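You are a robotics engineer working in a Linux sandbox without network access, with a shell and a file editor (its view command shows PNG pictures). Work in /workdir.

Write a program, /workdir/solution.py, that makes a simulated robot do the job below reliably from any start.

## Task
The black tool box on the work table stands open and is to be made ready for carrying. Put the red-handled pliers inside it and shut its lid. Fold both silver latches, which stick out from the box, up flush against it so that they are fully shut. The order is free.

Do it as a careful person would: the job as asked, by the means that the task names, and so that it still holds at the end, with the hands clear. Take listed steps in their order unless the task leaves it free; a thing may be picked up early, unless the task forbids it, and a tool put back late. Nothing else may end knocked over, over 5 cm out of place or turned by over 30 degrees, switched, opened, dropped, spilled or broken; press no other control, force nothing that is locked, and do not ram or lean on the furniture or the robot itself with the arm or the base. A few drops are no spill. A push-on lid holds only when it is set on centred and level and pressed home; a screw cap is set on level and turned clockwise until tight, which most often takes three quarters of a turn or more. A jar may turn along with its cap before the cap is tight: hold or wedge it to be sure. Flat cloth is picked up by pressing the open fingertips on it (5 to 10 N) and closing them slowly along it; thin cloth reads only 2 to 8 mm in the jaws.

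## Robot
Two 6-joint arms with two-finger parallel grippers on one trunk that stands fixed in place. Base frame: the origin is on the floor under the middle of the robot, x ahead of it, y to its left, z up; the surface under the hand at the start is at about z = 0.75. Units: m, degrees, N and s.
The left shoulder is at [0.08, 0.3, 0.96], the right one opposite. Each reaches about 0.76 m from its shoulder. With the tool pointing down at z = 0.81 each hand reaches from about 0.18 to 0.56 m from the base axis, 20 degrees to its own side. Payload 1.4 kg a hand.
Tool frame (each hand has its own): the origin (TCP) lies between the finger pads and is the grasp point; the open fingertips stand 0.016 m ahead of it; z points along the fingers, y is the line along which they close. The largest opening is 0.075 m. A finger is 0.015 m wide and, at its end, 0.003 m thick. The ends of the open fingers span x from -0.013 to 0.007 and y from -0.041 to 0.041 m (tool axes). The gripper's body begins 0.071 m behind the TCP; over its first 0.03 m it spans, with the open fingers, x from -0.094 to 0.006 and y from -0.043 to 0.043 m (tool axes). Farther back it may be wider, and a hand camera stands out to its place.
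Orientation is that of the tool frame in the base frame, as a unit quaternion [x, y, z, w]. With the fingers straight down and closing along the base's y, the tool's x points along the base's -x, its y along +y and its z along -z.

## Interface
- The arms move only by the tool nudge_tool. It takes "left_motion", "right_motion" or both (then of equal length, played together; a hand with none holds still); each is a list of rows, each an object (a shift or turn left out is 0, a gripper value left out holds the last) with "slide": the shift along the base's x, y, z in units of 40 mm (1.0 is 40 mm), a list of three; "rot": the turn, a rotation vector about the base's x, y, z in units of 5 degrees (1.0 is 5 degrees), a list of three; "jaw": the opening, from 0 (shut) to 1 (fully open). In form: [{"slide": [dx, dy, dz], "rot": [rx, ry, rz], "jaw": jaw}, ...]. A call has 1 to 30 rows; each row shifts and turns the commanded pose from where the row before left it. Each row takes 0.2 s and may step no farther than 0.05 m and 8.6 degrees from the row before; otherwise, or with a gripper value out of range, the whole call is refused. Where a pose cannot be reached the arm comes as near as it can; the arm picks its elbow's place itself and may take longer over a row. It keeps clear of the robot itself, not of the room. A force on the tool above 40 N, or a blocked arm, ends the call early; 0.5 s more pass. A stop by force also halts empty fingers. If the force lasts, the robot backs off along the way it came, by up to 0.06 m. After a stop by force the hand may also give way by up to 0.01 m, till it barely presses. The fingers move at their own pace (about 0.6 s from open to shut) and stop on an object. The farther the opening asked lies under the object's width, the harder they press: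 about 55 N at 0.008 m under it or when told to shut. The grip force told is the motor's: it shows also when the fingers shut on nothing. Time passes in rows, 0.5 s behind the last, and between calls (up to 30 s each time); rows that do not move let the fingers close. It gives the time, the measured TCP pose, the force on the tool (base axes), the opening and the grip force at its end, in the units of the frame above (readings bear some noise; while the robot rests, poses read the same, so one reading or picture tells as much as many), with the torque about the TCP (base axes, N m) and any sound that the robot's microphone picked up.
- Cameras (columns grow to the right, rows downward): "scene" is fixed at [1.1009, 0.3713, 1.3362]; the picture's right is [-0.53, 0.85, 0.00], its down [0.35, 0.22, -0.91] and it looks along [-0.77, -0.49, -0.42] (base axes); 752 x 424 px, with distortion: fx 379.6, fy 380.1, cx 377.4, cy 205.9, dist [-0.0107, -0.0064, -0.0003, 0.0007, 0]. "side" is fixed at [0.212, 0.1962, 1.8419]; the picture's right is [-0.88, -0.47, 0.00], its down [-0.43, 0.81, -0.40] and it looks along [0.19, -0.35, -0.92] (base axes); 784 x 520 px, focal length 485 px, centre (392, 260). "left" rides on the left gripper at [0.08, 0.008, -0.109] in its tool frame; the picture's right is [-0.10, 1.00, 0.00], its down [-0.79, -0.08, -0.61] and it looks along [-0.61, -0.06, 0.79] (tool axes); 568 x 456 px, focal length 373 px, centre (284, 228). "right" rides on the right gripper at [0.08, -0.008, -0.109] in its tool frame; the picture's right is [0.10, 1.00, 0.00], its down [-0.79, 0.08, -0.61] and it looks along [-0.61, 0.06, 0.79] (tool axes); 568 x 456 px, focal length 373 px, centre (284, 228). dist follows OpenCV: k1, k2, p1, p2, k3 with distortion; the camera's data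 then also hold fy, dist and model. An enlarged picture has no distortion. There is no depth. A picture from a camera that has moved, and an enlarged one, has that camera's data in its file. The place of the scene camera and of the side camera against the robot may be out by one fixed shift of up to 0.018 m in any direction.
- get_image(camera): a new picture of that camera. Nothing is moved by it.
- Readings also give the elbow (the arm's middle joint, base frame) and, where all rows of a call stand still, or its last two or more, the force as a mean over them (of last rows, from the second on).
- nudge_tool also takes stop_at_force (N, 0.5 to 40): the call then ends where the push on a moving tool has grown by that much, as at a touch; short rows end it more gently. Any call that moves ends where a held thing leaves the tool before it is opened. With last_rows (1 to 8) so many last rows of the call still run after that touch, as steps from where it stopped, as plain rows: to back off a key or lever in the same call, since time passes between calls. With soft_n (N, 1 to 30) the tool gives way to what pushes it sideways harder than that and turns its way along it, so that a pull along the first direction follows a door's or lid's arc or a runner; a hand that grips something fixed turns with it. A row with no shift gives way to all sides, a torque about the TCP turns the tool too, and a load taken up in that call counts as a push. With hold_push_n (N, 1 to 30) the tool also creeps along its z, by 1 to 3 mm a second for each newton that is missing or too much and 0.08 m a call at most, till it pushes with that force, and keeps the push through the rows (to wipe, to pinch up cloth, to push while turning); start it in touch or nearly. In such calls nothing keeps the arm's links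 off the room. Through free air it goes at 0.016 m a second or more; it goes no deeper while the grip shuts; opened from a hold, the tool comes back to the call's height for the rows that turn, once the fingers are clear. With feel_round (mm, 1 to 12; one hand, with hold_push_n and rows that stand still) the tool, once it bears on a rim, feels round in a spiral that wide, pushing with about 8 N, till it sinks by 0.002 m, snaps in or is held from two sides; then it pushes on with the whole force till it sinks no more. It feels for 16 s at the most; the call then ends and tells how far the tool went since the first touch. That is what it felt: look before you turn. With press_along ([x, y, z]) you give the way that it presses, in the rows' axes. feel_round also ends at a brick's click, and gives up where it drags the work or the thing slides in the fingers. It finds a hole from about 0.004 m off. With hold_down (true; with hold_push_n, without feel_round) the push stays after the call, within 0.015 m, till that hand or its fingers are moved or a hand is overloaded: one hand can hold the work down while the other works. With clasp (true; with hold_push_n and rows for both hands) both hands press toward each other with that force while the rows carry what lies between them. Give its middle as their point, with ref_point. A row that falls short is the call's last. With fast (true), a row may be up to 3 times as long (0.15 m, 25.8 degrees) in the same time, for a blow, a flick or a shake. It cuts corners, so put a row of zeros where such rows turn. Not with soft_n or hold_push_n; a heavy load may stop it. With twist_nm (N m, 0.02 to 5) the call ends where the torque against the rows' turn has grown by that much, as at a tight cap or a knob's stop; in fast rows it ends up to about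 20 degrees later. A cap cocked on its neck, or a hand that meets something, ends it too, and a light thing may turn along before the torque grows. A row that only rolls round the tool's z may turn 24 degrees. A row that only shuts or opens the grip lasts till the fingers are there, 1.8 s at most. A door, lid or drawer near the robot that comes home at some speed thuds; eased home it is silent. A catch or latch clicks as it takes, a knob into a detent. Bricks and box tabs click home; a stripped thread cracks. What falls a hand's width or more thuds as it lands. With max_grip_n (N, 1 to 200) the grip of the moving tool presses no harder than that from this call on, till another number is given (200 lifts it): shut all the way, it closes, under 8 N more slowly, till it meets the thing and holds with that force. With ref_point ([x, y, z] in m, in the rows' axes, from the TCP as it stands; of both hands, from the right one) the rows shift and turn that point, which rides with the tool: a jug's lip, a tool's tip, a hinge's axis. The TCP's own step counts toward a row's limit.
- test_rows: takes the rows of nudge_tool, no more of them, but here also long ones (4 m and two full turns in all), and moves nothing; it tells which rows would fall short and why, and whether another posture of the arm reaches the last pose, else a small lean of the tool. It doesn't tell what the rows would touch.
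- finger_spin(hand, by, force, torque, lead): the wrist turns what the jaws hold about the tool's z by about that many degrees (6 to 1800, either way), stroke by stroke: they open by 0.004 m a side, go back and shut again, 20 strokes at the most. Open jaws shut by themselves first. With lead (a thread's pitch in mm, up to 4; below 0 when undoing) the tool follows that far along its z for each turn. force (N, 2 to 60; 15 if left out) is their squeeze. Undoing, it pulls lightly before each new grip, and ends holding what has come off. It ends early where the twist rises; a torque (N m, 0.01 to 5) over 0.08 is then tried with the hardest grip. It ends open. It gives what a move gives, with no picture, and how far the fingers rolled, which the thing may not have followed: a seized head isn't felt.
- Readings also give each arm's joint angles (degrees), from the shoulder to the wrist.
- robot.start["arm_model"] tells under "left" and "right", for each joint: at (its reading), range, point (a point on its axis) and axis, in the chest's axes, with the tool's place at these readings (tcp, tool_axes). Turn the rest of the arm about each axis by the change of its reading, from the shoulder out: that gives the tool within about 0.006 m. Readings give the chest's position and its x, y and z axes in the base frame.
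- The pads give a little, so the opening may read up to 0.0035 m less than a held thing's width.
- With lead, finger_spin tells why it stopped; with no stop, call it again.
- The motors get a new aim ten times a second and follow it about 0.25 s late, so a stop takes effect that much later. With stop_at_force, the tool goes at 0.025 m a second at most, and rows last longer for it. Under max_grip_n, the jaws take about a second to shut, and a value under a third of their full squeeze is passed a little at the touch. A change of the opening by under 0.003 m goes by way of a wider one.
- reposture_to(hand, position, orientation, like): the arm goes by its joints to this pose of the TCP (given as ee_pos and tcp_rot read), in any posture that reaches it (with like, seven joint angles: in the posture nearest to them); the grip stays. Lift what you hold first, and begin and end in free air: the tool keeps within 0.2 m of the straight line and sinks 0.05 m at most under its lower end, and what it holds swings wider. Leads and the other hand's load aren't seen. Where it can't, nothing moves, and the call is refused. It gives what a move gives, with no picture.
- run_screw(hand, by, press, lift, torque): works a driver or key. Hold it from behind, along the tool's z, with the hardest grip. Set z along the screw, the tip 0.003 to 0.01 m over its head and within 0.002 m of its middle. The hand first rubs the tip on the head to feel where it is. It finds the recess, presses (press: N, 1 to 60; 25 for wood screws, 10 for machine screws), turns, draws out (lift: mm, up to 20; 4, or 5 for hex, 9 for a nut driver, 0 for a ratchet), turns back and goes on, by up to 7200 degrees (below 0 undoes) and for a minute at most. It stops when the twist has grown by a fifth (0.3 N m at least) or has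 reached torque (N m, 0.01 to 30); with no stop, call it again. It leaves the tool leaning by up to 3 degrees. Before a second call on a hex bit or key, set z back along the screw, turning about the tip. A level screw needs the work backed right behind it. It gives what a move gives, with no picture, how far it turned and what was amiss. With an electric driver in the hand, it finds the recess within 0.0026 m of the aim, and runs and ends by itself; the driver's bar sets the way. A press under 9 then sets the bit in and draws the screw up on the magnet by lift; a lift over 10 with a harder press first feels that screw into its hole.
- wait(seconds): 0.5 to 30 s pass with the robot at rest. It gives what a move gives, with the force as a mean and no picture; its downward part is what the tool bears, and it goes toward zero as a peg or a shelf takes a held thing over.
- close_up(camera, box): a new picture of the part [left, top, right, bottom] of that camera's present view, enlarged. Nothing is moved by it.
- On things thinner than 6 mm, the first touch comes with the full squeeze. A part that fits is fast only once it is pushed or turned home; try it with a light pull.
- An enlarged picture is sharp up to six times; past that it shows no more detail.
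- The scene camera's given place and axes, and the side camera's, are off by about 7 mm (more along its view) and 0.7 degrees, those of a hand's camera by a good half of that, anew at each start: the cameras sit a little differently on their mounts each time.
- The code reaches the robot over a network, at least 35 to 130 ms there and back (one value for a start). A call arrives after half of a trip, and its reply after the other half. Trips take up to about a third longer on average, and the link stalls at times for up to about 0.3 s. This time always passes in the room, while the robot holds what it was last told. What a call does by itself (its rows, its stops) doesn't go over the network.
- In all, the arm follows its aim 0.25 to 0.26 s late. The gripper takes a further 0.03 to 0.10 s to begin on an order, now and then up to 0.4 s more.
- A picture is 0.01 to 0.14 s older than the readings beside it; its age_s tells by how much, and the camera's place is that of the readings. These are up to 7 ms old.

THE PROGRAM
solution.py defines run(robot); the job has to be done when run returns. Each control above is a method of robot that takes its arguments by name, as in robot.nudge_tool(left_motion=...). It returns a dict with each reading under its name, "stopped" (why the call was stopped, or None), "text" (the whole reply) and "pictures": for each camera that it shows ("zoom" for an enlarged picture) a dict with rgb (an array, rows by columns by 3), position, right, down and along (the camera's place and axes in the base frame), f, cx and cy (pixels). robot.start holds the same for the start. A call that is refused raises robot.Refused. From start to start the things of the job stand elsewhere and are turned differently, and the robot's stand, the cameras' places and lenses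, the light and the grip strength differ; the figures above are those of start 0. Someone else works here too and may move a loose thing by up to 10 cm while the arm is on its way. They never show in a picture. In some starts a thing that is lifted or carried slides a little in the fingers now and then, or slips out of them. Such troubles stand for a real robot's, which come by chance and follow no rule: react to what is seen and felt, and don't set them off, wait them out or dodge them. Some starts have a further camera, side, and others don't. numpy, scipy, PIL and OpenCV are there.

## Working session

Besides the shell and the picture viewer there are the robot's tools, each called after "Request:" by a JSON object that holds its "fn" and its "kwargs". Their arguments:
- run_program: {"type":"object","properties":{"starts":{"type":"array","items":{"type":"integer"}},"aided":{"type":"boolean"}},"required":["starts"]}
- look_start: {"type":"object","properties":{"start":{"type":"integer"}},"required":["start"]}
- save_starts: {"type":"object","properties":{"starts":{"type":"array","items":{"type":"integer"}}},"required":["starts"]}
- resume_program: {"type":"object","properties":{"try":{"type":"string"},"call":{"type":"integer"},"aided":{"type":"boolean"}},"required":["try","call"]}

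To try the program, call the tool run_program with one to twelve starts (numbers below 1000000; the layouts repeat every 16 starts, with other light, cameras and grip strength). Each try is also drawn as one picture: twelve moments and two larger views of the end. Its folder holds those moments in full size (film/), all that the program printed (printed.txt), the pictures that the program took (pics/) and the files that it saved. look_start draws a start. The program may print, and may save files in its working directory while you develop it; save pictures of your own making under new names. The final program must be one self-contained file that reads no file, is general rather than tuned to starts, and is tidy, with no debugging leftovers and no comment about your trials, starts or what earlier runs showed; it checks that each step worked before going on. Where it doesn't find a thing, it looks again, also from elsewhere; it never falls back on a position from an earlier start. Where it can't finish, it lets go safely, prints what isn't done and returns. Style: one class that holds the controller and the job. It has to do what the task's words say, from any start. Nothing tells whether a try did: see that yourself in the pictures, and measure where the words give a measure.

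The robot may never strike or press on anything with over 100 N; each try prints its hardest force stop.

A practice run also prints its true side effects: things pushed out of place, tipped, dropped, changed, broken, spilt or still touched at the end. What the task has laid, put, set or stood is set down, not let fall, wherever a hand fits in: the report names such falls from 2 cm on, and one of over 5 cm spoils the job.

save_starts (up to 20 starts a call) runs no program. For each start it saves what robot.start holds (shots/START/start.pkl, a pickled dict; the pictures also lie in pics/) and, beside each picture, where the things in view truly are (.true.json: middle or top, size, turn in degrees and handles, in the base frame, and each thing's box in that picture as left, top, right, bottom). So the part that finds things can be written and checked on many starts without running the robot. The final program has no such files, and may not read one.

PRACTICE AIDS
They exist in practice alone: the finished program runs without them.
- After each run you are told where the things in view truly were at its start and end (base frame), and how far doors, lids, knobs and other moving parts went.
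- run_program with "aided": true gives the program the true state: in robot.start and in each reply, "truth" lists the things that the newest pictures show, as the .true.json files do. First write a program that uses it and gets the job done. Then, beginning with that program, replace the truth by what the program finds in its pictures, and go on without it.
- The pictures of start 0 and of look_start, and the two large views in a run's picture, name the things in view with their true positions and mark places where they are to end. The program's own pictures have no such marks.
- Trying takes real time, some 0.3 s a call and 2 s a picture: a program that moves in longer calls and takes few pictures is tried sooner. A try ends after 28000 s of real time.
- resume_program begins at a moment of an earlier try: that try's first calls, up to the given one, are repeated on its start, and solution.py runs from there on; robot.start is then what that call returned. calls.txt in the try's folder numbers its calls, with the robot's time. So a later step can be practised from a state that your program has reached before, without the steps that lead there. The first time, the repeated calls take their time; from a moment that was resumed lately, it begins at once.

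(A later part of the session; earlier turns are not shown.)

Request:
{"fn": "run_program", "kwargs": {"starts": [2000,2001,2002,2003,2004,2005,2006,2007,2008,2009,2010,2011]}}

```text
start 2000: the program ran to its end; ended at 342 s after 146 calls; force stops 0; side effects: none; picture: runs/044_start2000/film.png
truly, at the start (base frame, m): pliers middle [0.251, -0.132, 0.758], turned -123.0 degrees; tool box top [0.587, -0.036, 0.76], turned -135.0 degrees; tool box lid middle [0.707, -0.165, 0.975], turned to 105.0 degrees (shut 0.0, open 105.0); left catch middle [0.572, 0.13, 0.841], turned to 100.0 degrees (shut 0.0, open 100.0); right catch middle [0.417, -0.025, 0.835], turned to 100.0 degrees (shut 0.0, open 100.0); screw middle [0.502, -0.327, 0.821], turned -135.0 degrees; screw middle [0.678, -0.298, 0.769], turned 156.0 degrees; screw middle [0.684, -0.295, 0.766], turned -90.0 degrees; chair seat middle [0.502, -0.598, 0.79], turned -135.0 degrees; washer middle [0.703, -0.286, 0.763], turned -75.0 degrees; screw middle [0.708, -0.287, 0.767], turned 75.0 degrees; screw middle [0.71, -0.266, 0.766], turned 48.0 degrees; tool box middle [0.585, -0.037, 0.82], turned -135.0 degrees; screw middle [0.715, -0.278, 0.766], turned -104.0 degrees; cross-head screwdriver middle [0.648, -0.223, 0.764], turned -140.0 degrees; screw tray middle [0.736, -0.313, 0.77], turned -135.0 degrees
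truly, at the end (base frame, m): tool box lid middle [0.576, -0.037, 0.92], turned to -0.0 degrees (shut 0.0, open 105.0); left catch middle [0.57, 0.121, 0.872], turned to 0.1 degrees (shut 0.0, open 100.0); right catch middle [0.419, -0.039, 0.868], turned to 0.0 degrees (shut 0.0, open 100.0); screw middle [0.502, -0.327, 0.821], turned -135.0 degrees; chair seat middle [0.502, -0.598, 0.79], turned -135.0 degrees; screw middle [0.587, -0.422, 0.821], turned -135.0 degrees; flat screwdriver middle [0.301, -0.785, 0.764], turned -39.0 degrees; screw middle [0.674, -0.51, 0.821], turned -135.0 degrees
truly, parts that move: tool box lid turns from 0 (shut) to 105 (open) degrees: 105 at the start, -0 to 105 on the way, -0 at the end; left catch turns from 0 (shut) to 100 (open) degrees: 100 at the start, 0.1 to 100 on the way, 0.1 at the end; right catch turns from 0 (shut) to 100 (open) degrees: 100 at the start, 0 to 100 on the way, 0 at the end
Trying again: the pliers have moved.
Done: the pliers are in the box, and its lid and both latches are shut.

start 2001: the program ran to its end; ended at 266 s after 103 calls; force stops 0; side effects: none; picture: runs/044_start2001/film.png
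truly, at the start (base frame, m): pliers middle [0.251, -0.137, 0.758], turned -113.0 degrees; tool box top [0.587, 0.034, 0.76], turned -135.0 degrees; tool box lid middle [0.707, -0.095, 0.975], turned to 105.0 degrees (shut 0.0, open 105.0); left catch middle [0.572, 0.201, 0.841], turned to 100.0 degrees (shut 0.0, open 100.0); right catch middle [0.417, 0.045, 0.835], turned to 100.0 degrees (shut 0.0, open 100.0); screw middle [0.502, -0.256, 0.821], turned -135.0 degrees; screw middle [0.587, -0.351, 0.821], turned -135.0 degrees; chair seat middle [0.502, -0.527, 0.79], turned -135.0 degrees; screw middle [0.678, -0.227, 0.769], turned 156.0 degrees; screw middle [0.684, -0.224, 0.766], turned -90.0 degrees; screw middle [0.696, -0.232, 0.771], turned -19.0 degrees; screw middle [0.705, -0.241, 0.77], turned -131.0 degrees; tool box middle [0.585, 0.033, 0.82], turned -135.0 degrees; washer middle [0.703, -0.216, 0.763], turned -75.0 degrees; screw middle [0.708, -0.216, 0.767], turned 75.0 degrees; screw middle [0.714, -0.235, 0.771], turned -158.0 degrees
truly, at the end (base frame, m): tool box lid middle [0.58, 0.037, 0.921], turned to -0.0 degrees (shut 0.0, open 105.0); left catch middle [0.578, 0.195, 0.872], turned to 0.1 degrees (shut 0.0, open 100.0); right catch middle [0.423, 0.039, 0.869], turned to 0.0 degrees (shut 0.0, open 100.0); chair seat middle [0.502, -0.527, 0.79], turned -135.0 degrees; flat screwdriver middle [0.301, -0.714, 0.764], turned -39.0 degrees; screw middle [0.587, -0.351, 0.821], turned -135.0 degrees; tension knob middle [0.124, -0.815, 0.846], turned to 720.0 degrees (shut 0.0, open 2160.0); gas lift column middle [0.185, -0.869, 1.078], slid to 0.1 (shut 0.0, open 0.1)
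truly, parts that move: tool box lid turns from 0 (shut) to 105 (open) degrees: 105 at the start, -0 to 105 on the way, -0 at the end; left catch turns from 0 (shut) to 100 (open) degrees: 100 at the start, 0.1 to 100 on the way, 0.1 at the end; right catch turns from 0 (shut) to 100 (open) degrees: 100 at the start, 0 to 100 on the way, 0 at the end; tension knob turns from 0 (shut) to 2160 (open) degrees: 720 at the start, 720 to 720 on the way, 720 at the end; gas lift column slides from 0 (shut) to 100 (open) mm: 100 at the start, 100 to 100 on the way, 100 at the end
Done: the pliers are in the box, and its lid and both latches are shut.

start 2002: the program ran to its end; ended at 325 s after 134 calls; force stops 1, the hardest at 40 N; side effects: none; picture: runs/044_start2002/film.png
truly, at the start (base frame, m): pliers middle [0.334, -0.149, 0.758], turned -129.0 degrees; tool box top [0.622, 0.07, 0.76], turned -135.0 degrees; tool box lid middle [0.742, -0.059, 0.975], turned to 105.0 degrees (shut 0.0, open 105.0); left catch middle [0.607, 0.236, 0.841], turned to 100.0 degrees (shut 0.0, open 100.0); right catch middle [0.452, 0.081, 0.835], turned to 100.0 degrees (shut 0.0, open 100.0); screw middle [0.537, -0.221, 0.821], turned -135.0 degrees; chair seat middle [0.538, -0.492, 0.79], turned -135.0 degrees; tool box middle [0.621, 0.069, 0.82], turned -135.0 degrees; washer middle [0.731, -0.283, 0.751], turned -135.0 degrees; screw middle [0.757, -0.247, 0.766], turned -138.0 degrees; screw middle [0.744, -0.181, 0.767], turned 75.0 degrees; screw middle [0.758, -0.225, 0.769], turned 87.0 degrees; screw middle [0.772, -0.237, 0.766], turned 21.0 degrees; screw middle [0.779, -0.253, 0.766], turned 165.0 degrees; screw middle [0.775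, -0.217, 0.767], turned 54.0 degrees; screw tray middle [0.771, -0.207, 0.77], turned -135.0 degrees
truly, at the end (base frame, m): tool box lid middle [0.615, 0.072, 0.921], turned to -0.0 degrees (shut 0.0, open 105.0); left catch middle [0.613, 0.231, 0.872], turned to 0.1 degrees (shut 0.0, open 100.0); right catch middle [0.458, 0.074, 0.869], turned to 0.0 degrees (shut 0.0, open 100.0); flat screwdriver middle [0.336, -0.679, 0.764], turned -39.0 degrees; chair seat middle [0.538, -0.492, 0.79], turned -135.0 degrees; tension knob middle [0.159, -0.78, 0.846], turned to 720.0 degrees (shut 0.0, open 2160.0); gas lift column middle [0.221, -0.834, 1.078], slid to 0.1 (shut 0.0, open 0.1); screw middle [0.622, -0.316, 0.821], turned -135.0 degrees; rocking housing middle [0.201, -0.816, 0.809], turned to -0.0 degrees (shut 0.0, open 12.0)
truly, parts that move: tool box lid turns from 0 (shut) to 105 (open) degrees: 105 at the start, -0 to 105 on the way, -0 at the end; left catch turns from 0 (shut) to 100 (open) degrees: 100 at the start, 0.1 to 100 on the way, 0.1 at the end; right catch turns from 0 (shut) to 100 (open) degrees: 100 at the start, 0 to 100 on the way, 0 at the end; tension knob turns from 0 (shut) to 2160 (open) degrees: 720 at the start, 720 to 720 on the way, 720 at the end; gas lift column slides from 0 (shut) to 100 (open) mm: 100 at the start, 100 to 100 on the way, 100 at the end; rocking housing turns from 0 (shut) to 12 (open) degrees: -0 at the start, -0 to -0 on the way, -0 at the end
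Trying again: right hand: stopped in row 4 (right hand): the force on the tool passed its limit at 40 N (the readings are from after the stop); the commanded pose is now the measured one.
Trying again: right hand: stopped in row 2 (right hand): the arm was blocked; the commanded pose is now the measured one.
Done: the pliers are in the box, and its lid and both latches are shut.

start 2003: the program ran to its end; ended at 246 s after 99 calls; force stops 0; side effects: none; picture: runs/044_start2003/film.png
truly, at the start (base frame, m): pliers middle [0.309, -0.246, 0.758], turned -173.0 degrees; tool box top [0.587, -0.036, 0.76], turned -135.0 degrees; tool box lid middle [0.707, -0.165, 0.975], turned to 105.0 degrees (shut 0.0, open 105.0); left catch middle [0.572, 0.13, 0.841], turned to 100.0 degrees (shut 0.0, open 100.0); right catch middle [0.417, -0.025, 0.835], turned to 100.0 degrees (shut 0.0, open 100.0); screw middle [0.502, -0.327, 0.821], turned -135.0 degrees; chair seat middle [0.502, -0.598, 0.79], turned -135.0 degrees; tool box middle [0.585, -0.037, 0.82], turned -135.0 degrees; cross-head screwdriver middle [0.648, -0.223, 0.764], turned -140.0 degrees; screw middle [0.674, -0.51, 0.821], turned -135.0 degrees; screw tray middle [0.736, -0.313, 0.77], turned -135.0 degrees; screw middle [0.744, -0.359, 0.766], turned 165.0 degrees; washer middle [0.759, -0.351, 0.763], turned -95.0 degrees; screw middle [0.766, -0.359, 0.766], turned -41.0 degrees; screw middle [0.766, -0.37, 0.766], turned 123.0 degrees; screw middle [0.774, -0.339, 0.766], turned 89.0 degrees
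truly, at the end (base frame, m): tool box lid middle [0.575, -0.038, 0.92], turned to -0.0 degrees (shut 0.0, open 105.0); left catch middle [0.568, 0.12, 0.871], turned to 0.1 degrees (shut 0.0, open 100.0); right catch middle [0.418, -0.041, 0.868], turned to 0.0 degrees (shut 0.0, open 100.0); screw middle [0.502, -0.327, 0.821], turned -135.0 degrees; chair seat middle [0.502, -0.598, 0.79], turned -135.0 degrees; screw middle [0.587, -0.422, 0.821], turned -135.0 degrees; flat screwdriver middle [0.301, -0.785, 0.764], turned -39.0 degrees; screw middle [0.674, -0.51, 0.821], turned -135.0 degrees
truly, parts that move: tool box lid turns from 0 (shut) to 105 (open) degrees: 105 at the start, -0 to 105 on the way, -0 at the end; left catch turns from 0 (shut) to 100 (open) degrees: 100 at the start, 0.1 to 100 on the way, 0.1 at the end; right catch turns from 0 (shut) to 100 (open) degrees: 100 at the start, -0 to 100 on the way, 0 at the end
Done: the pliers are in the box, and its lid and both latches are shut.

start 2004: the program ran to its end; ended at 268 s after 99 calls; force stops 0; side effects: none; picture: runs/044_start2004/film.png
truly, at the start (base frame, m): pliers middle [0.287, -0.126, 0.758], turned -174.0 degrees; tool box top [0.658, 0.034, 0.76], turned -135.0 degrees; tool box lid middle [0.778, -0.095, 0.975], turned to 105.0 degrees (shut 0.0, open 105.0); left catch middle [0.642, 0.201, 0.841], turned to 100.0 degrees (shut 0.0, open 100.0); right catch middle [0.487, 0.045, 0.835], turned to 100.0 degrees (shut 0.0, open 100.0); screw middle [0.573, -0.256, 0.821], turned -135.0 degrees; chair seat middle [0.573, -0.527, 0.79], turned -135.0 degrees; tool box middle [0.656, 0.033, 0.82], turned -135.0 degrees; flat screwdriver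 middle [0.372, -0.714, 0.764], turned -39.0 degrees; screw tray middle [0.806, -0.242, 0.77], turned -135.0 degrees; cross-head screwdriver middle [0.718, -0.153, 0.764], turned -140.0 degrees
truly, at the end (base frame, m): tool box lid middle [0.65, 0.037, 0.921], turned to -0.0 degrees (shut 0.0, open 105.0); left catch middle [0.648, 0.195, 0.872], turned to 0.1 degrees (shut 0.0, open 100.0); right catch middle [0.493, 0.039, 0.869], turned to 0.0 degrees (shut 0.0, open 100.0); flat screwdriver middle [0.372, -0.714, 0.764], turned -39.0 degrees; chair seat middle [0.573, -0.527, 0.79], turned -135.0 degrees; tension knob middle [0.195, -0.815, 0.846], turned to 720.0 degrees (shut 0.0, open 2160.0); gas lift column middle [0.256, -0.869, 1.078], slid to 0.1 (shut 0.0, open 0.1); screw middle [0.658, -0.351, 0.821], turned -135.0 degrees; rocking housing middle [0.236, -0.852, 0.809], turned to -0.0 degrees (shut 0.0, open 12.0)
truly, parts that move: tool box lid turns from 0 (shut) to 105 (open) degrees: 105 at the start, -0 to 105 on the way, -0 at the end; left catch turns from 0 (shut) to 100 (open) degrees: 100 at the start, 0.1 to 100 on the way, 0.1 at the end; right catch turns from 0 (shut) to 100 (open) degrees: 100 at the start, 0 to 100 on the way, 0 at the end; tension knob turns from 0 (shut) to 2160 (open) degrees: 720 at the start, 720 to 720 on the way, 720 at the end; gas lift column slides from 0 (shut) to 100 (open) mm: 100 at the start, 100 to 100 on the way, 100 at the end; rocking housing turns from 0 (shut) to 12 (open) degrees: -0 at the start, -0 to -0 on the way, -0 at the end
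Done: the pliers are in the box, and its lid and both latches are shut.

start 2005: the program ran to its end; ended at 331 s after 126 calls; force stops 0; side effects: none; picture: runs/044_start2005/film.png
truly, at the start (base frame, m): pliers middle [0.298, -0.154, 0.758], turned 14.0 degrees; tool box top [0.622, 0.07, 0.76], turned -135.0 degrees; tool box lid middle [0.742, -0.059, 0.975], turned to 105.0 degrees (shut 0.0, open 105.0); left catch middle [0.607, 0.236, 0.841], turned to 100.0 degrees (shut 0.0, open 100.0); right catch middle [0.452, 0.081, 0.835], turned to 100.0 degrees (shut 0.0, open 100.0); screw middle [0.537, -0.221, 0.821], turned -135.0 degrees; chair seat middle [0.538, -0.492, 0.79], turned -135.0 degrees; tool box middle [0.621, 0.069, 0.82], turned -135.0 degrees; screw middle [0.713, -0.192, 0.769], turned 156.0 degrees; screw middle [0.732, -0.197, 0.771], turned -19.0 degrees; screw middle [0.74, -0.206, 0.77], turned -131.0 degrees; screw middle [0.744, -0.181, 0.767], turned 75.0 degrees; screw middle [0.749, -0.2, 0.771], turned -158.0 degrees; flat screwdriver middle [0.336, -0.679, 0.764], turned -39.0 degrees; screw middle [0.758, -0.225, 0.769], turned 87.0 degrees; screw middle [0.746, -0.16, 0.766], turned 48.0 degrees
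truly, at the end (base frame, m): tool box lid middle [0.615, 0.072, 0.921], turned to -0.0 degrees (shut 0.0, open 105.0); left catch middle [0.612, 0.23, 0.872], turned to 0.1 degrees (shut 0.0, open 100.0); right catch middle [0.458, 0.073, 0.869], turned to 0.0 degrees (shut 0.0, open 100.0); flat screwdriver middle [0.336, -0.679, 0.764], turned -39.0 degrees; chair seat middle [0.538, -0.492, 0.79], turned -135.0 degrees; tension knob middle [0.159, -0.78, 0.846], turned to 720.0 degrees (shut 0.0, open 2160.0); gas lift column middle [0.221, -0.834, 1.078], slid to 0.1 (shut 0.0, open 0.1); screw middle [0.622, -0.316, 0.821], turned -135.0 degrees; rocking housing middle [0.201, -0.816, 0.809], turned to -0.0 degrees (shut 0.0, open 12.0)
truly, parts that move: tool box lid turns from 0 (shut) to 105 (open) degrees: 105 at the start, -0 to 105 on the way, -0 at the end; left catch turns from 0 (shut) to 100 (open) degrees: 100 at the start, 0.1 to 100 on the way, 0.1 at the end; right catch turns from 0 (shut) to 100 (open) degrees: 100 at the start, 0 to 100 on the way, 0 at the end; tension knob turns from 0 (shut) to 2160 (open) degrees: 720 at the start, 720 to 720 on the way, 720 at the end; gas lift column slides from 0 (shut) to 100 (open) mm: 100 at the start, 100 to 100 on the way, 100 at the end; rocking housing turns from 0 (shut) to 12 (open) degrees: -0 at the start, -0 to -0 on the way, -0 at the end
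Trying again: the pliers have moved.
Done: the pliers are in the box, and its lid and both latches are shut.

start 2006: the program ran to its end; ended at 296 s after 118 calls; force stops 0; side effects: none; picture: runs/044_start2006/film.png
truly, at the start (base frame, m): pliers middle [0.473, -0.273, 0.758], turned 111.0 degrees; tool box top [0.591, 0.139, 0.76], turned -90.0 degrees; tool box lid middle [0.767, 0.133, 0.975], turned to 105.0 degrees (shut 0.0, open 105.0); left catch middle [0.462, 0.247, 0.841], turned to 100.0 degrees (shut 0.0, open 100.0); right catch middle [0.463, 0.027, 0.835], turned to 100.0 degrees (shut 0.0, open 100.0); tool box middle [0.59, 0.137, 0.82], turned -90.0 degrees; cross-head screwdriver middle [0.766, 0.05, 0.764], turned -95.0 degrees
truly, at the end (base frame, m): pliers middle [0.633, 0.084, 0.767], turned -80.0 degrees; tool box lid middle [0.583, 0.136, 0.921], turned to -0.0 degrees (shut 0.0, open 105.0); left catch middle [0.47, 0.246, 0.872], turned to 0.0 degrees (shut 0.0, open 100.0); right catch middle [0.471, 0.026, 0.869], turned to 0.0 degrees (shut 0.0, open 100.0)
truly, parts that move: tool box lid turns from 0 (shut) to 105 (open) degrees: 105 at the start, -0 to 105 on the way, -0 at the end; left catch turns from 0 (shut) to 100 (open) degrees: 100 at the start, -0 to 100 on the way, 0 at the end; right catch turns from 0 (shut) to 100 (open) degrees: 100 at the start, 0 to 100 on the way, 0 at the end
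Done: the pliers are in the box, and its lid and both latches are shut.

start 2007: the program ran to its end; ended at 262 s after 103 calls; force stops 0; side effects: none; picture: runs/044_start2007/film.png
truly, at the start (base frame, m): pliers middle [0.224, -0.21, 0.758], turned -155.0 degrees; tool box top [0.552, 0.07, 0.76], turned -135.0 degrees; tool box lid middle [0.672, -0.059, 0.975], turned to 105.0 degrees (shut 0.0, open 105.0); left catch middle [0.536, 0.236, 0.841], turned to 100.0 degrees (shut 0.0, open 100.0); right catch middle [0.381, 0.081, 0.835], turned to 100.0 degrees (shut 0.0, open 100.0); screw middle [0.467, -0.221, 0.821], turned -135.0 degrees; screw middle [0.551, -0.316, 0.821], turned -135.0 degrees; chair seat middle [0.467, -0.492, 0.79], turned -135.0 degrees; screw middle [0.639, -0.404, 0.821], turned -135.0 degrees; tool box middle [0.55, 0.069, 0.82], turned -135.0 degrees; screw middle [0.643, -0.192, 0.769], turned 156.0 degrees; screw middle [0.649, -0.189, 0.766], turned -90.0 degrees; screw middle [0.661, -0.197, 0.771], turned -19.0 degrees; screw middle [0.67, -0.206, 0.77], turned -131.0 degrees; screw middle [0.688, -0.225, 0.769], turned 87.0 degrees; screw middle [0.679, -0.2, 0.771], turned -158.0 degrees
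truly, at the end (base frame, m): tool box lid middle [0.545, 0.073, 0.921], turned to -0.0 degrees (shut 0.0, open 105.0); left catch middle [0.542, 0.231, 0.872], turned to 0.1 degrees (shut 0.0, open 100.0); right catch middle [0.388, 0.073, 0.869], turned to 0.0 degrees (shut 0.0, open 100.0); chair seat middle [0.467, -0.492, 0.79], turned -135.0 degrees; flat screwdriver middle [0.266, -0.679, 0.764], turned -39.0 degrees; screw middle [0.467, -0.221, 0.821], turned -135.0 degrees; screw middle [0.551, -0.316, 0.821], turned -135.0 degrees; gas lift column middle [0.15, -0.834, 1.078], slid to 0.1 (shut 0.0, open 0.1); screw middle [0.639, -0.404, 0.821], turned -135.0 degrees; tension knob middle [0.089, -0.78, 0.846], turned to 720.0 degrees (shut 0.0, open 2160.0); rocking housing middle [0.13, -0.816, 0.809], turned to -0.0 degrees (shut 0.0, open 12.0)
truly, parts that move: tool box lid turns from 0 (shut) to 105 (open) degrees: 105 at the start, -0 to 105 on the way, -0 at the end; left catch turns from 0 (shut) to 100 (open) degrees: 100 at the start, 0.1 to 100 on the way, 0.1 at the end; right catch turns from 0 (shut) to 100 (open) degrees: 100 at the start, 0 to 100 on the way, 0 at the end; gas lift column slides from 0 (shut) to 100 (open) mm: 100 at the start, 100 to 100 on the way, 100 at the end; tension knob turns from 0 (shut) to 2160 (open) degrees: 720 at the start, 720 to 720 on the way, 720 at the end; rocking housing turns from 0 (shut) to 12 (open) degrees: -0 at the start, -0 to -0 on the way, -0 at the end
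Done: the pliers are in the box, and its lid and both latches are shut.

start 2008: the program ran to its end; ended at 341 s after 142 calls; force stops 0; side effects: none; picture: runs/044_start2008/film.png
truly, at the start (base frame, m): pliers middle [0.39, -0.197, 0.758], turned -108.0 degrees; tool box top [0.658, 0.034, 0.76], turned -135.0 degrees; tool box lid middle [0.778, -0.095, 0.975], turned to 105.0 degrees (shut 0.0, open 105.0); left catch middle [0.642, 0.201, 0.841], turned to 100.0 degrees (shut 0.0, open 100.0); right catch middle [0.487, 0.045, 0.835], turned to 100.0 degrees (shut 0.0, open 100.0); screw middle [0.573, -0.256, 0.821], turned -135.0 degrees; chair seat middle [0.573, -0.527, 0.79], turned -135.0 degrees; screw middle [0.749, -0.227, 0.769], turned 156.0 degrees; tool box middle [0.656, 0.033, 0.82], turned -135.0 degrees; washer middle [0.766, -0.319, 0.751], turned -135.0 degrees; screw middle [0.767, -0.232, 0.771], turned -19.0 degrees; screw middle [0.776, -0.241, 0.77], turned -131.0 degrees; flat screwdriver middle [0.372, -0.714, 0.764], turned -39.0 degrees; screw middle [0.779, -0.216, 0.767], turned 75.0 degrees; screw middle [0.785, -0.235, 0.771], turned -158.0 degrees; screw middle [0.781, -0.196, 0.766], turned 48.0 degrees
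truly, at the end (base frame, m): tool box lid middle [0.651, 0.037, 0.921], turned to -0.0 degrees (shut 0.0, open 105.0); left catch middle [0.649, 0.195, 0.872], turned to 0.1 degrees (shut 0.0, open 100.0); right catch middle [0.495, 0.038, 0.869], turned to 0.0 degrees (shut 0.0, open 100.0); flat screwdriver middle [0.372, -0.714, 0.764], turned -39.0 degrees; chair seat middle [0.573, -0.527, 0.79], turned -135.0 degrees; screw middle [0.573, -0.256, 0.821], turned -135.0 degrees; tension knob middle [0.195, -0.815, 0.846], turned to 720.0 degrees (shut 0.0, open 2160.0); gas lift column middle [0.256, -0.869, 1.078], slid to 0.1 (shut 0.0, open 0.1); screw middle [0.658, -0.351, 0.821], turned -135.0 degrees; rocking housing middle [0.236, -0.852, 0.809], turned to -0.0 degrees (shut 0.0, open 12.0)
truly, parts that move: tool box lid turns from 0 (shut) to 105 (open) degrees: 105 at the start, -0 to 105 on the way, -0 at the end; left catch turns from 0 (shut) to 100 (open) degrees: 100 at the start, 0.1 to 100 on the way, 0.1 at the end; right catch turns from 0 (shut) to 100 (open) degrees: 100 at the start, 0 to 100 on the way, 0 at the end; tension knob turns from 0 (shut) to 2160 (open) degrees: 720 at the start, 720 to 720 on the way, 720 at the end; gas lift column slides from 0 (shut) to 100 (open) mm: 100 at the start, 100 to 100 on the way, 100 at the end; rocking housing turns from 0 (shut) to 12 (open) degrees: -0 at the start, -0 to -0 on the way, -0 at the end
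Trying again: right hand: stopped in row 10 (right hand): the held thing left the tool; the commanded pose is now the measured one.
Done: the pliers are in the box, and its lid and both latches are shut.

start 2009: the program ran to its end; ended at 448 s after 184 calls; force stops 0; side effects: none; picture: runs/044_start2009/film.png
truly, at the start (base frame, m): pliers middle [0.394, -0.191, 0.758], turned -128.0 degrees; tool box top [0.622, 0.07, 0.76], turned -135.0 degrees; tool box lid middle [0.742, -0.059, 0.975], turned to 105.0 degrees (shut 0.0, open 105.0); left catch middle [0.607, 0.236, 0.841], turned to 100.0 degrees (shut 0.0, open 100.0); right catch middle [0.452, 0.081, 0.835], turned to 100.0 degrees (shut 0.0, open 100.0); screw middle [0.537, -0.221, 0.821], turned -135.0 degrees; chair seat middle [0.538, -0.492, 0.79], turned -135.0 degrees; tool box middle [0.621, 0.069, 0.82], turned -135.0 degrees; screw middle [0.713, -0.192, 0.769], turned 156.0 degrees; washer middle [0.731, -0.283, 0.751], turned -135.0 degrees; screw middle [0.732, -0.197, 0.771], turned -19.0 degrees; screw middle [0.74, -0.206, 0.77], turned -131.0 degrees; flat screwdriver middle [0.336, -0.679, 0.764], turned -39.0 degrees; screw middle [0.744, -0.181, 0.767], turned 75.0 degrees; screw middle [0.749, -0.2, 0.771], turned -158.0 degrees; screw middle [0.758, -0.225, 0.769], turned 87.0 degrees
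truly, at the end (base frame, m): tool box lid middle [0.615, 0.073, 0.921], turned to -0.0 degrees (shut 0.0, open 105.0); left catch middle [0.613, 0.231, 0.872], turned to 0.1 degrees (shut 0.0, open 100.0); right catch middle [0.458, 0.075, 0.869], turned to 0.0 degrees (shut 0.0, open 100.0); flat screwdriver middle [0.336, -0.679, 0.764], turned -39.0 degrees; chair seat middle [0.538, -0.492, 0.79], turned -135.0 degrees; screw middle [0.622, -0.316, 0.821], turned -135.0 degrees
truly, parts that move: tool box lid turns from 0 (shut) to 105 (open) degrees: 105 at the start, -0 to 105 on the way, -0 at the end; left catch turns from 0 (shut) to 100 (open) degrees: 100 at the start, 0.1 to 100 on the way, 0.1 at the end; right catch turns from 0 (shut) to 100 (open) degrees: 100 at the start, 0 to 100 on the way, 0 at the end; tension knob turns from 0 (shut) to 2160 (open) degrees: 720 at the start, 720 to 720 on the way, 720 at the end; rocking housing turns from 0 (shut) to 12 (open) degrees: -0 at the start, -0 to -0 on the way, -0 at the end
Trying again: something lies too close beside the pliers.
Trying again: the pliers have moved.
Done: the pliers are in the box, and its lid and both latches are shut.

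start 2010: the program ran to its end; ended at 334 s after 134 calls; force stops 0; side effects: none; picture: runs/044_start2010/film.png
truly, at the start (base frame, m): pliers middle [0.299, -0.111, 0.758], turned -103.0 degrees; tool box top [0.587, 0.034, 0.76], turned -135.0 degrees; tool box lid middle [0.707, -0.095, 0.975], turned to 105.0 degrees (shut 0.0, open 105.0); left catch middle [0.572, 0.201, 0.841], turned to 100.0 degrees (shut 0.0, open 100.0); right catch middle [0.417, 0.045, 0.835], turned to 100.0 degrees (shut 0.0, open 100.0); screw middle [0.502, -0.256, 0.821], turned -135.0 degrees; screw middle [0.587, -0.351, 0.821], turned -135.0 degrees; chair seat middle [0.502, -0.527, 0.79], turned -135.0 degrees; screw middle [0.678, -0.227, 0.769], turned 156.0 degrees; screw middle [0.674, -0.44, 0.821], turned -135.0 degrees; screw middle [0.684, -0.224, 0.766], turned -90.0 degrees; washer middle [0.696, -0.319, 0.751], turned -135.0 degrees; screw middle [0.696, -0.232, 0.771], turned -19.0 degrees; screw middle [0.705, -0.241, 0.77], turned -131.0 degrees; tool box middle [0.585, 0.033, 0.82], turned -135.0 degrees; washer middle [0.703, -0.216, 0.763], turned -75.0 degrees
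truly, at the end (base frame, m): tool box lid middle [0.58, 0.037, 0.921], turned to -0.0 degrees (shut 0.0, open 105.0); left catch middle [0.577, 0.195, 0.872], turned to 0.1 degrees (shut 0.0, open 100.0); right catch middle [0.423, 0.038, 0.869], turned to 0.0 degrees (shut 0.0, open 100.0); chair seat middle [0.502, -0.527, 0.79], turned -135.0 degrees; flat screwdriver middle [0.301, -0.714, 0.764], turned -39.0 degrees; screw middle [0.587, -0.351, 0.821], turned -135.0 degrees; tension knob middle [0.124, -0.815, 0.846], turned to 720.0 degrees (shut 0.0, open 2160.0); gas lift column middle [0.185, -0.869, 1.078], slid to 0.1 (shut 0.0, open 0.1); screw middle [0.674, -0.44, 0.821], turned -135.0 degrees
truly, parts that move: tool box lid turns from 0 (shut) to 105 (open) degrees: 105 at the start, -0 to 105 on the way, -0 at the end; left catch turns from 0 (shut) to 100 (open) degrees: 100 at the start, 0.1 to 100 on the way, 0.1 at the end; right catch turns from 0 (shut) to 100 (open) degrees: 100 at the start, 0 to 100 on the way, 0 at the end; gas lift column slides from 0 (shut) to 100 (open) mm: 100 at the start, 100 to 100 on the way, 100 at the end; tension knob turns from 0 (shut) to 2160 (open) degrees: 720 at the start, 720 to 720 on the way, 720 at the end
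Trying again: the pliers have moved.
Done: the pliers are in the box, and its lid and both latches are shut.

start 2011: the program ran to its end; ended at 272 s after 105 calls; force stops 0; side effects: none; picture: runs/044_start2011/film.png
truly, at the start (base frame, m): pliers middle [0.239, -0.085, 0.758], turned 3.0 degrees; tool box top [0.552, 0.07, 0.76], turned -135.0 degrees; tool box lid middle [0.672, -0.059, 0.975], turned to 105.0 degrees (shut 0.0, open 105.0); left catch middle [0.536, 0.236, 0.841], turned to 100.0 degrees (shut 0.0, open 100.0); right catch middle [0.381, 0.081, 0.835], turned to 100.0 degrees (shut 0.0, open 100.0); screw middle [0.551, -0.316, 0.821], turned -135.0 degrees; chair seat middle [0.467, -0.492, 0.79], turned -135.0 degrees; tool box middle [0.55, 0.069, 0.82], turned -135.0 degrees; screw middle [0.643, -0.192, 0.769], turned 156.0 degrees; screw middle [0.649, -0.189, 0.766], turned -90.0 degrees; screw middle [0.661, -0.197, 0.771], turned -19.0 degrees; screw middle [0.67, -0.206, 0.77], turned -131.0 degrees; screw middle [0.688, -0.225, 0.769], turned 87.0 degrees; washer middle [0.668, -0.18, 0.763], turned -75.0 degrees; screw middle [0.679, -0.2, 0.771], turned -158.0 degrees; screw middle [0.673, -0.181, 0.767], turned 75.0 degrees
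truly, at the end (base frame, m): tool box lid middle [0.544, 0.072, 0.921], turned to -0.0 degrees (shut 0.0, open 105.0); left catch middle [0.542, 0.23, 0.872], turned to 0.1 degrees (shut 0.0, open 100.0); right catch middle [0.387, 0.074, 0.869], turned to 0.0 degrees (shut 0.0, open 100.0); chair seat middle [0.467, -0.492, 0.79], turned -135.0 degrees; flat screwdriver middle [0.266, -0.679, 0.764], turned -39.0 degrees; screw middle [0.467, -0.221, 0.821], turned -135.0 degrees; screw middle [0.551, -0.316, 0.821], turned -135.0 degrees; gas lift column middle [0.15, -0.834, 1.078], slid to 0.1 (shut 0.0, open 0.1); screw middle [0.639, -0.404, 0.821], turned -135.0 degrees; tension knob middle [0.089, -0.78, 0.846], turned to 720.0 degrees (shut 0.0, open 2160.0); rocking housing middle [0.13, -0.816, 0.809], turned to -0.0 degrees (shut 0.0, open 12.0)
truly, parts that move: tool box lid turns from 0 (shut) to 105 (open) degrees: 105 at the start, -0 to 105 on the way, -0 at the end; left catch turns from 0 (shut) to 100 (open) degrees: 100 at the start, 0.1 to 100 on the way, 0.1 at the end; right catch turns from 0 (shut) to 100 (open) degrees: 100 at the start, 0 to 100 on the way, 0 at the end; gas lift column slides from 0 (shut) to 100 (open) mm: 100 at the start, 100 to 100 on the way, 100 at the end; tension knob turns from 0 (shut) to 2160 (open) degrees: 720 at the start, 720 to 720 on the way, 720 at the end; rocking housing turns from 0 (shut) to 12 (open) degrees: -0 at the start, -0 to -0 on the way, -0 at the end
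Done: the pliers are in the box, and its lid and both latches are shut.
```

```bash
cd /workdir && cat dev/inbox.py && python dev/inbox.py 044; cat runs/044_start2002/calls.txt | cut -c1-170 | sed -n 1,140p
```

```text
import sys,glob,os,cv2,numpy as np
tiles=[]
for d in sorted(glob.glob(f'/workdir/runs/{sys.argv[1]}_start*')):
    fs=sorted(glob.glob(d+'/pics/*.png'))
    st=int(d.split('start')[1])
    scenes=[i for i,f in enumerate(fs) if f.endswith('scene.png')]
    k=scenes[-5 if st%16 in (6,12) else -4]
    hands=[f for f in fs[:k] if f.endswith(('left.png','right.png'))]
    f=hands[-2]
    im=cv2.imread(f); im=(255*(im/255.)**0.7).astype(np.uint8); im=cv2.resize(im,(380,305))
    cv2.putText(im,f'{st} {os.path.basename(f)}',(4,16),0,0.55,(0,255,255),2); tiles.append(im)
while len(tiles)%4: tiles.append(0*tiles[0])
cv2.imwrite('/workdir/v/inbox.jpg',np.vstack([np.hstack(tiles[i:i+4]) for i in range(0,len(tiles),4)]))
1 1.4 s nudge_tool
2 3.8 s nudge_tool
3 5.1 s nudge_tool
4 7.5 s nudge_tool
5 7.6 s get_image
6 7.7 s get_image
7 12.0 s get_image
8 17.8 s nudge_tool
9 17.8 s get_image
10 54.4 s nudge_tool
11 54.5 s get_image
12 58.1 s nudge_tool
13 58.1 s get_image
14 63.5 s nudge_tool
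15 64.7 s nudge_tool
16 65.4 s nudge_tool
17 66.2 s nudge_tool
18 67.0 s nudge_tool
19 67.8 s nudge_tool
20 67.9 s get_image
21 70.1 s nudge_tool
22 70.9 s nudge_tool
23 71.7 s nudge_tool
24 72.5 s nudge_tool
25 73.2 s nudge_tool
26 74.0 s nudge_tool
27 74.8 s nudge_tool
28 75.6 s nudge_tool
29 76.4 s nudge_tool
30 77.2 s nudge_tool
31 77.9 s nudge_tool
32 78.0 s get_image
33 81.9 s nudge_tool
34 89.3 s nudge_tool
35 89.3 s get_image
36 89.4 s get_image
37 101.8 s nudge_tool
38 101.8 s get_image
39 105.0 s nudge_tool
40 106.8 s nudge_tool
41 106.8 s get_image
42 106.9 s get_image
43 114.1 s get_image
44 114.2 s get_image
45 123.3 s nudge_tool
46 123.3 s get_image
47 124.6 s get_image
48 124.7 s get_image
49 130.6 s nudge_tool
50 130.7 s get_image
51 130.8 s get_image
52 137.8 s get_image
53 137.9 s get_image
54 147.0 s nudge_tool
55 147.1 s get_image
56 148.3 s get_image
57 148.4 s get_image
58 153.3 s nudge_tool
59 154.1 s nudge_tool
60 155.0 s nudge_tool
61 160.0 s nudge_tool
62 160.8 s nudge_tool
63 161.6 s nudge_tool
64 162.4 s nudge_tool
65 163.2 s nudge_tool
66 163.9 s nudge_tool
67 164.7 s nudge_tool
68 165.5 s nudge_tool
69 166.3 s nudge_tool
70 167.1 s nudge_tool
71 167.8 s nudge_tool
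72 168.6 s nudge_tool
73 169.4 s nudge_tool
74 170.2 s nudge_tool
75 171.0 s nudge_tool
76 171.7 s nudge_tool
77 172.5 s nudge_tool
78 173.3 s nudge_tool
79 174.1 s nudge_tool
80 175.7 s nudge_tool
81 180.0 s nudge_tool
82 186.7 s nudge_tool
83 188.9 s nudge_tool
84 189.7 s reposture_to
85 193.4 s nudge_tool
86 193.5 s get_image
87 206.3 s nudge_tool
88 210.7 s nudge_tool
89 210.8 s get_image
90 214.1 s nudge_tool
91 214.9 s nudge_tool
92 216.9 s nudge_tool
93 221.8 s nudge_tool
94 226.7 s nudge_tool
95 231.3 s nudge_tool
96 231.5 s get_image
97 231.6 s get_image
98 245.5 s nudge_tool
99 246.3 s reposture_to
100 246.4 s get_image
101 247.7 s get_image
102 247.8 s get_image
103 260.1 s nudge_tool
104 265.9 s nudge_tool
105 265.9 s get_image
106 268.3 s nudge_tool
107 270.1 s nudge_tool
108 270.9 s nudge_tool
109 274.9 s nudge_tool
110 275.6 s nudge_tool
111 276.4 s nudge_tool
112 277.2 s nudge_tool
113 278.8 s nudge_tool
114 284.6 s nudge_tool
115 284.6 s get_image
116 285.9 s get_image
117 286.0 s get_image
118 296.7 s nudge_tool
119 296.8 s get_image
120 299.0 s nudge_tool
121 300.8 s nudge_tool
122 301.6 s nudge_tool
123 305.5 s nudge_tool
124 306.3 s nudge_tool
125 307.1 s nudge_tool
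126 307.9 s nudge_tool
127 308.7 s nudge_tool
128 310.4 s nudge_tool
129 316.9 s nudge_tool
130 317.0 s get_image
131 318.2 s get_image
132 318.3 s get_image
133 320.9 s nudge_tool
134 325.1 s nudge_tool
```

View /workdir/v/inbox.jpg

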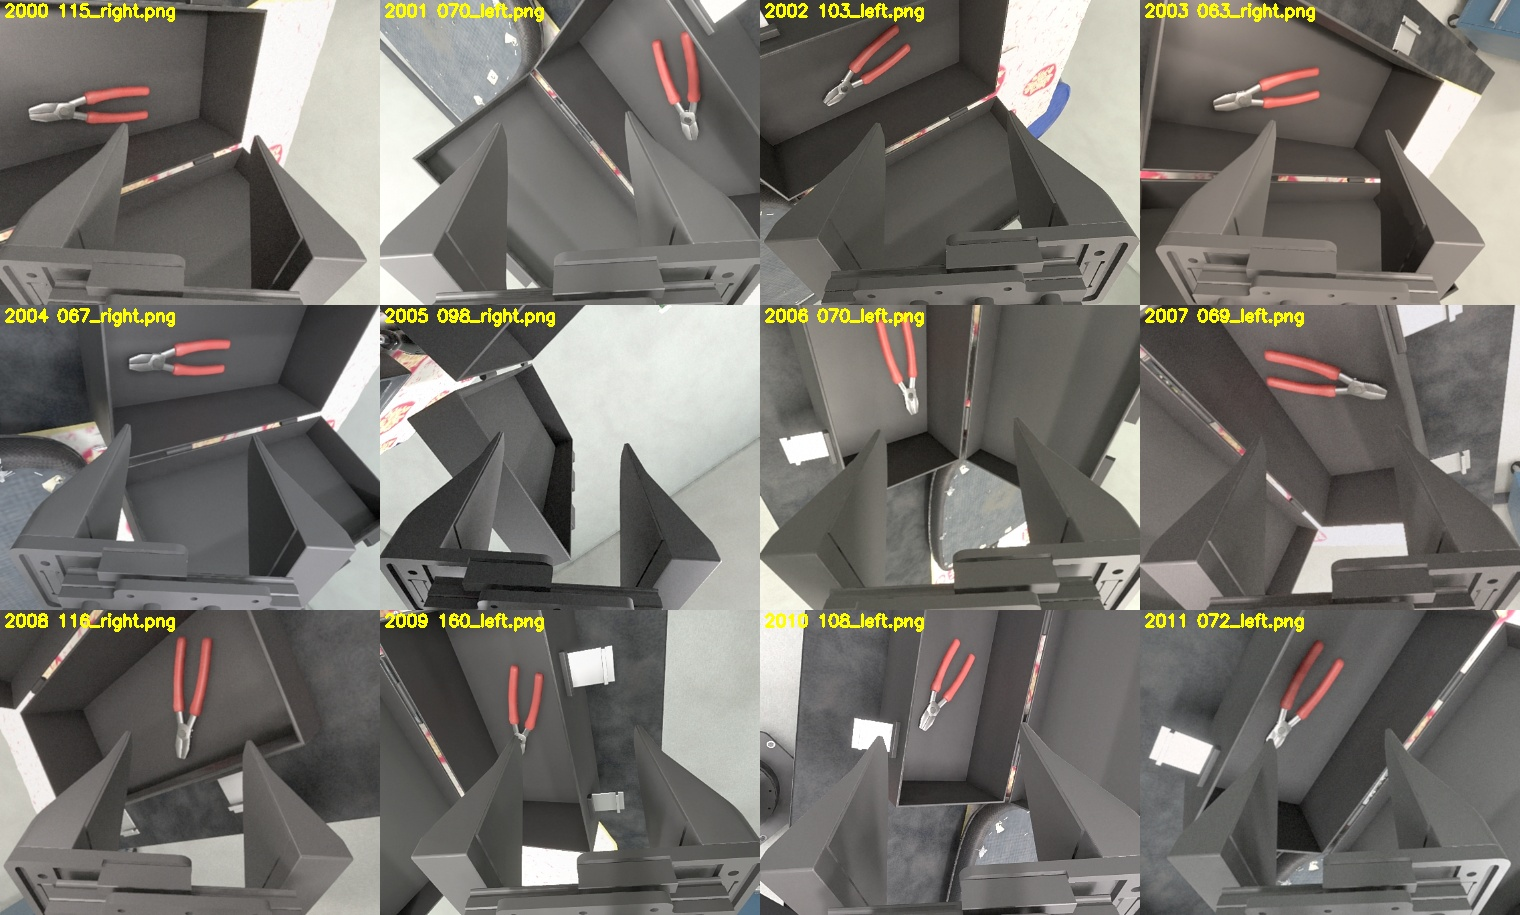

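```bash
cd /workdir && ls runs/044_start2005/pics | grep png | tr '\n' ' '; echo; ls runs/044_start2002/pics | grep png | tr '\n' ' '; echo; ls runs/044_start2008/pics | grep png | tr '\n' ' '; echo; ls runs/044_start2002 runs/044_start2002/film; cat dev/mp.py; cat runs/044_start2008/calls.txt | sed -n 25,100p | tr '\n' ';'
```

```text
000_left.png 000_right.png 000_scene.png 000_side.png 006_side.png 007_scene.png 008_side.png 012_right.png 018_left.png 021_left.png 029_left.png 036_side.png 037_scene.png 040_right.png 044_left.png 047_left.png 055_left.png 067_left.png 072_side.png 073_scene.png 076_left.png 094_left.png 098_right.png 107_side.png 108_scene.png 112_right.png 113_side.png 114_scene.png 118_left.png 119_side.png 120_scene.png 122_left.png 132_left.png 133_side.png 134_scene.png 136_left.png 148_left.png 149_side.png 150_scene.png 
000_left.png 000_right.png 000_scene.png 000_side.png 006_side.png 007_scene.png 008_side.png 011_right.png 014_right.png 016_right.png 024_right.png 038_right.png 043_side.png 044_scene.png 047_right.png 050_side.png 051_scene.png 052_side.png 054_scene.png 057_right.png 058_side.png 059_scene.png 061_side.png 062_scene.png 063_side.png 065_scene.png 068_right.png 069_side.png 070_scene.png 103_left.png 107_right.png 115_side.png 116_scene.png 120_right.png 121_side.png 122_scene.png 126_left.png 137_left.png 138_side.png 139_scene.png 141_left.png 153_left.png 154_side.png 156_scene.png 
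000_left.png 000_right.png 000_scene.png 000_side.png 006_side.png 007_scene.png 008_side.png 012_right.png 015_right.png 017_right.png 026_right.png 039_right.png 050_side.png 051_scene.png 054_right.png 055_side.png 056_scene.png 059_right.png 061_right.png 064_right.png 066_right.png 074_right.png 087_right.png 091_side.png 092_scene.png 096_right.png 116_right.png 119_right.png 127_side.png 128_scene.png 133_right.png 134_side.png 135_scene.png 139_left.png 149_left.png 150_side.png 151_scene.png 153_left.png 164_left.png 165_side.png 166_scene.png 
runs/044_start2002:
calls.txt
film
film.png
pics
printed.txt
solution.py

runs/044_start2002/film:
00_0s.png
01_18s.png
02_76s.png
03_89s.png
04_114s.png
05_131s.png
06_147s.png
07_180s.png
08_222s.png
09_248s.png
10_302s.png
11_325s.png
import sys,glob,os,cv2,numpy as np
d=sys.argv[1]; t=[]
for n in sys.argv[2:]:
    f=glob.glob(f'/workdir/runs/{d}/pics/{int(n):03d}_*.png')[0]
    im=cv2.imread(f); im=(255*(im/255.)**0.8).astype(np.uint8); im=cv2.resize(im,(510,400))
    cv2.putText(im,os.path.basename(f),(4,16),0,0.55,(0,255,255),2); t.append(im)
while len(t)%3: t.append(0*t[0])
cv2.imwrite('/workdir/v/a.jpg',np.vstack([np.hstack(t[i:i+3]) for i in range(0,len(t),3)]))
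25 72.4 s nudge_tool;26 73.2 s nudge_tool;27 74.0 s nudge_tool;28 74.8 s nudge_tool;29 75.5 s nudge_tool;30 76.3 s nudge_tool;31 76.4 s get_image;32 80.3 s nudge_tool;33 85.2 s nudge_tool;34 86.8 s nudge_tool;35 88.2 s nudge_tool;36 89.5 s nudge_tool;37 94.9 s nudge_tool;38 95.7 s reposture_to;39 95.8 s get_image;40 95.9 s get_image;41 106.8 s nudge_tool;42 106.8 s get_image;43 108.1 s get_image;44 110.3 s get_image;45 118.2 s nudge_tool;46 118.3 s get_image;47 123.1 s nudge_tool;48 123.1 s get_image;49 138.0 s nudge_tool;50 138.1 s get_image;51 142.7 s nudge_tool;52 142.7 s get_image;53 147.9 s nudge_tool;54 148.9 s nudge_tool;55 149.7 s nudge_tool;56 150.4 s nudge_tool;57 151.2 s nudge_tool;58 152.0 s nudge_tool;59 152.1 s get_image;60 154.0 s nudge_tool;61 154.8 s nudge_tool;62 155.6 s nudge_tool;63 156.4 s nudge_tool;64 157.2 s nudge_tool;65 157.9 s nudge_tool;66 158.7 s nudge_tool;67 159.5 s nudge_tool;68 160.3 s nudge_tool;69 161.1 s nudge_tool;70 161.8 s nudge_tool;71 161.9 s get_image;72 165.6 s nudge_tool;73 172.6 s nudge_tool;74 172.6 s get_image;75 172.7 s get_image;76 187.9 s nudge_tool;77 189.1 s nudge_tool;78 189.2 s get_image;79 191.2 s nudge_tool;80 192.0 s nudge_tool;81 197.0 s nudge_tool;82 197.8 s nudge_tool;83 198.6 s nudge_tool;84 199.3 s nudge_tool;85 200.1 s nudge_tool;86 200.9 s nudge_tool;87 201.7 s nudge_tool;88 202.6 s nudge_tool;89 203.4 s nudge_tool;90 204.2 s nudge_tool;91 205.0 s nudge_tool;92 206.5 s nudge_tool;93 210.3 s nudge_tool;94 217.1 s nudge_tool;95 218.3 s nudge_tool;96 218.4 s get_image;97 231.1 s nudge_tool;98 231.2 s get_image;99 235.6 s nudge_tool;100 236.4 s nudge_tool;
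```

View /workdir/runs/044_start2002/film.png

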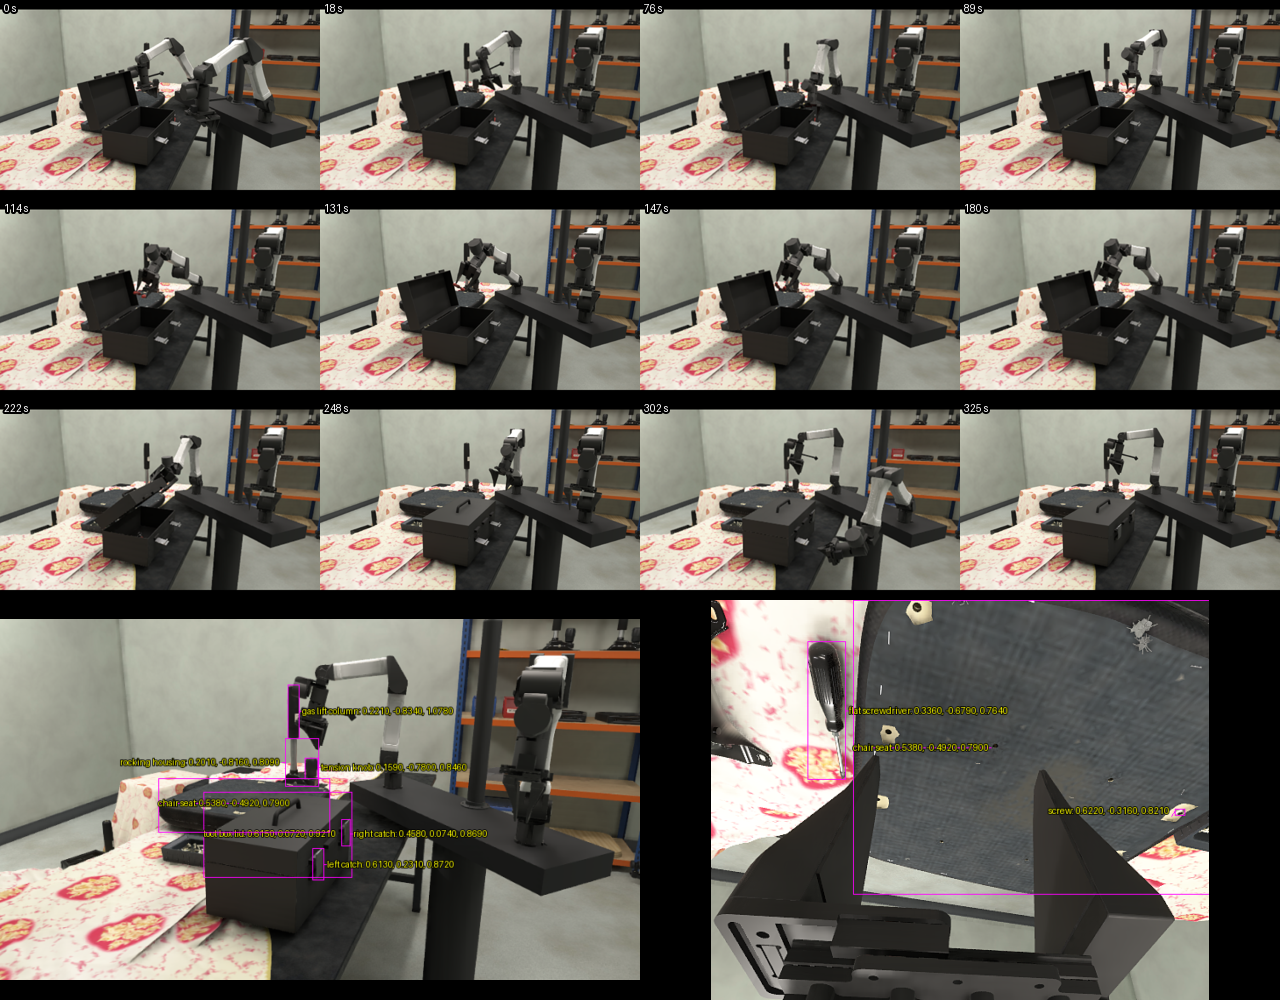

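```bash
cd /workdir && python dev/mp.py 044_start2002 43 47 50 51 57 58 68 69 70 && cp v/a.jpg v/b.jpg && python dev/mp.py 044_start2008 39 50 51 54 55 56 59 64 87 && cp v/a.jpg v/c.jpg && python dev/mp.py 044_start2005 76 94 98; cat runs/044_start2002/pics/047_right.json
```

```text
{"position": [0.521, -0.0555, 1.0287], "right": [-0.6804, 0.5573, -0.4758], "down": [-0.3956, 0.2672, 0.8787], "along": [0.6168, 0.7861, 0.0386], "f": 372.9, "cx": 284.0, "cy": 228.0, "age_s": 0.104}
```

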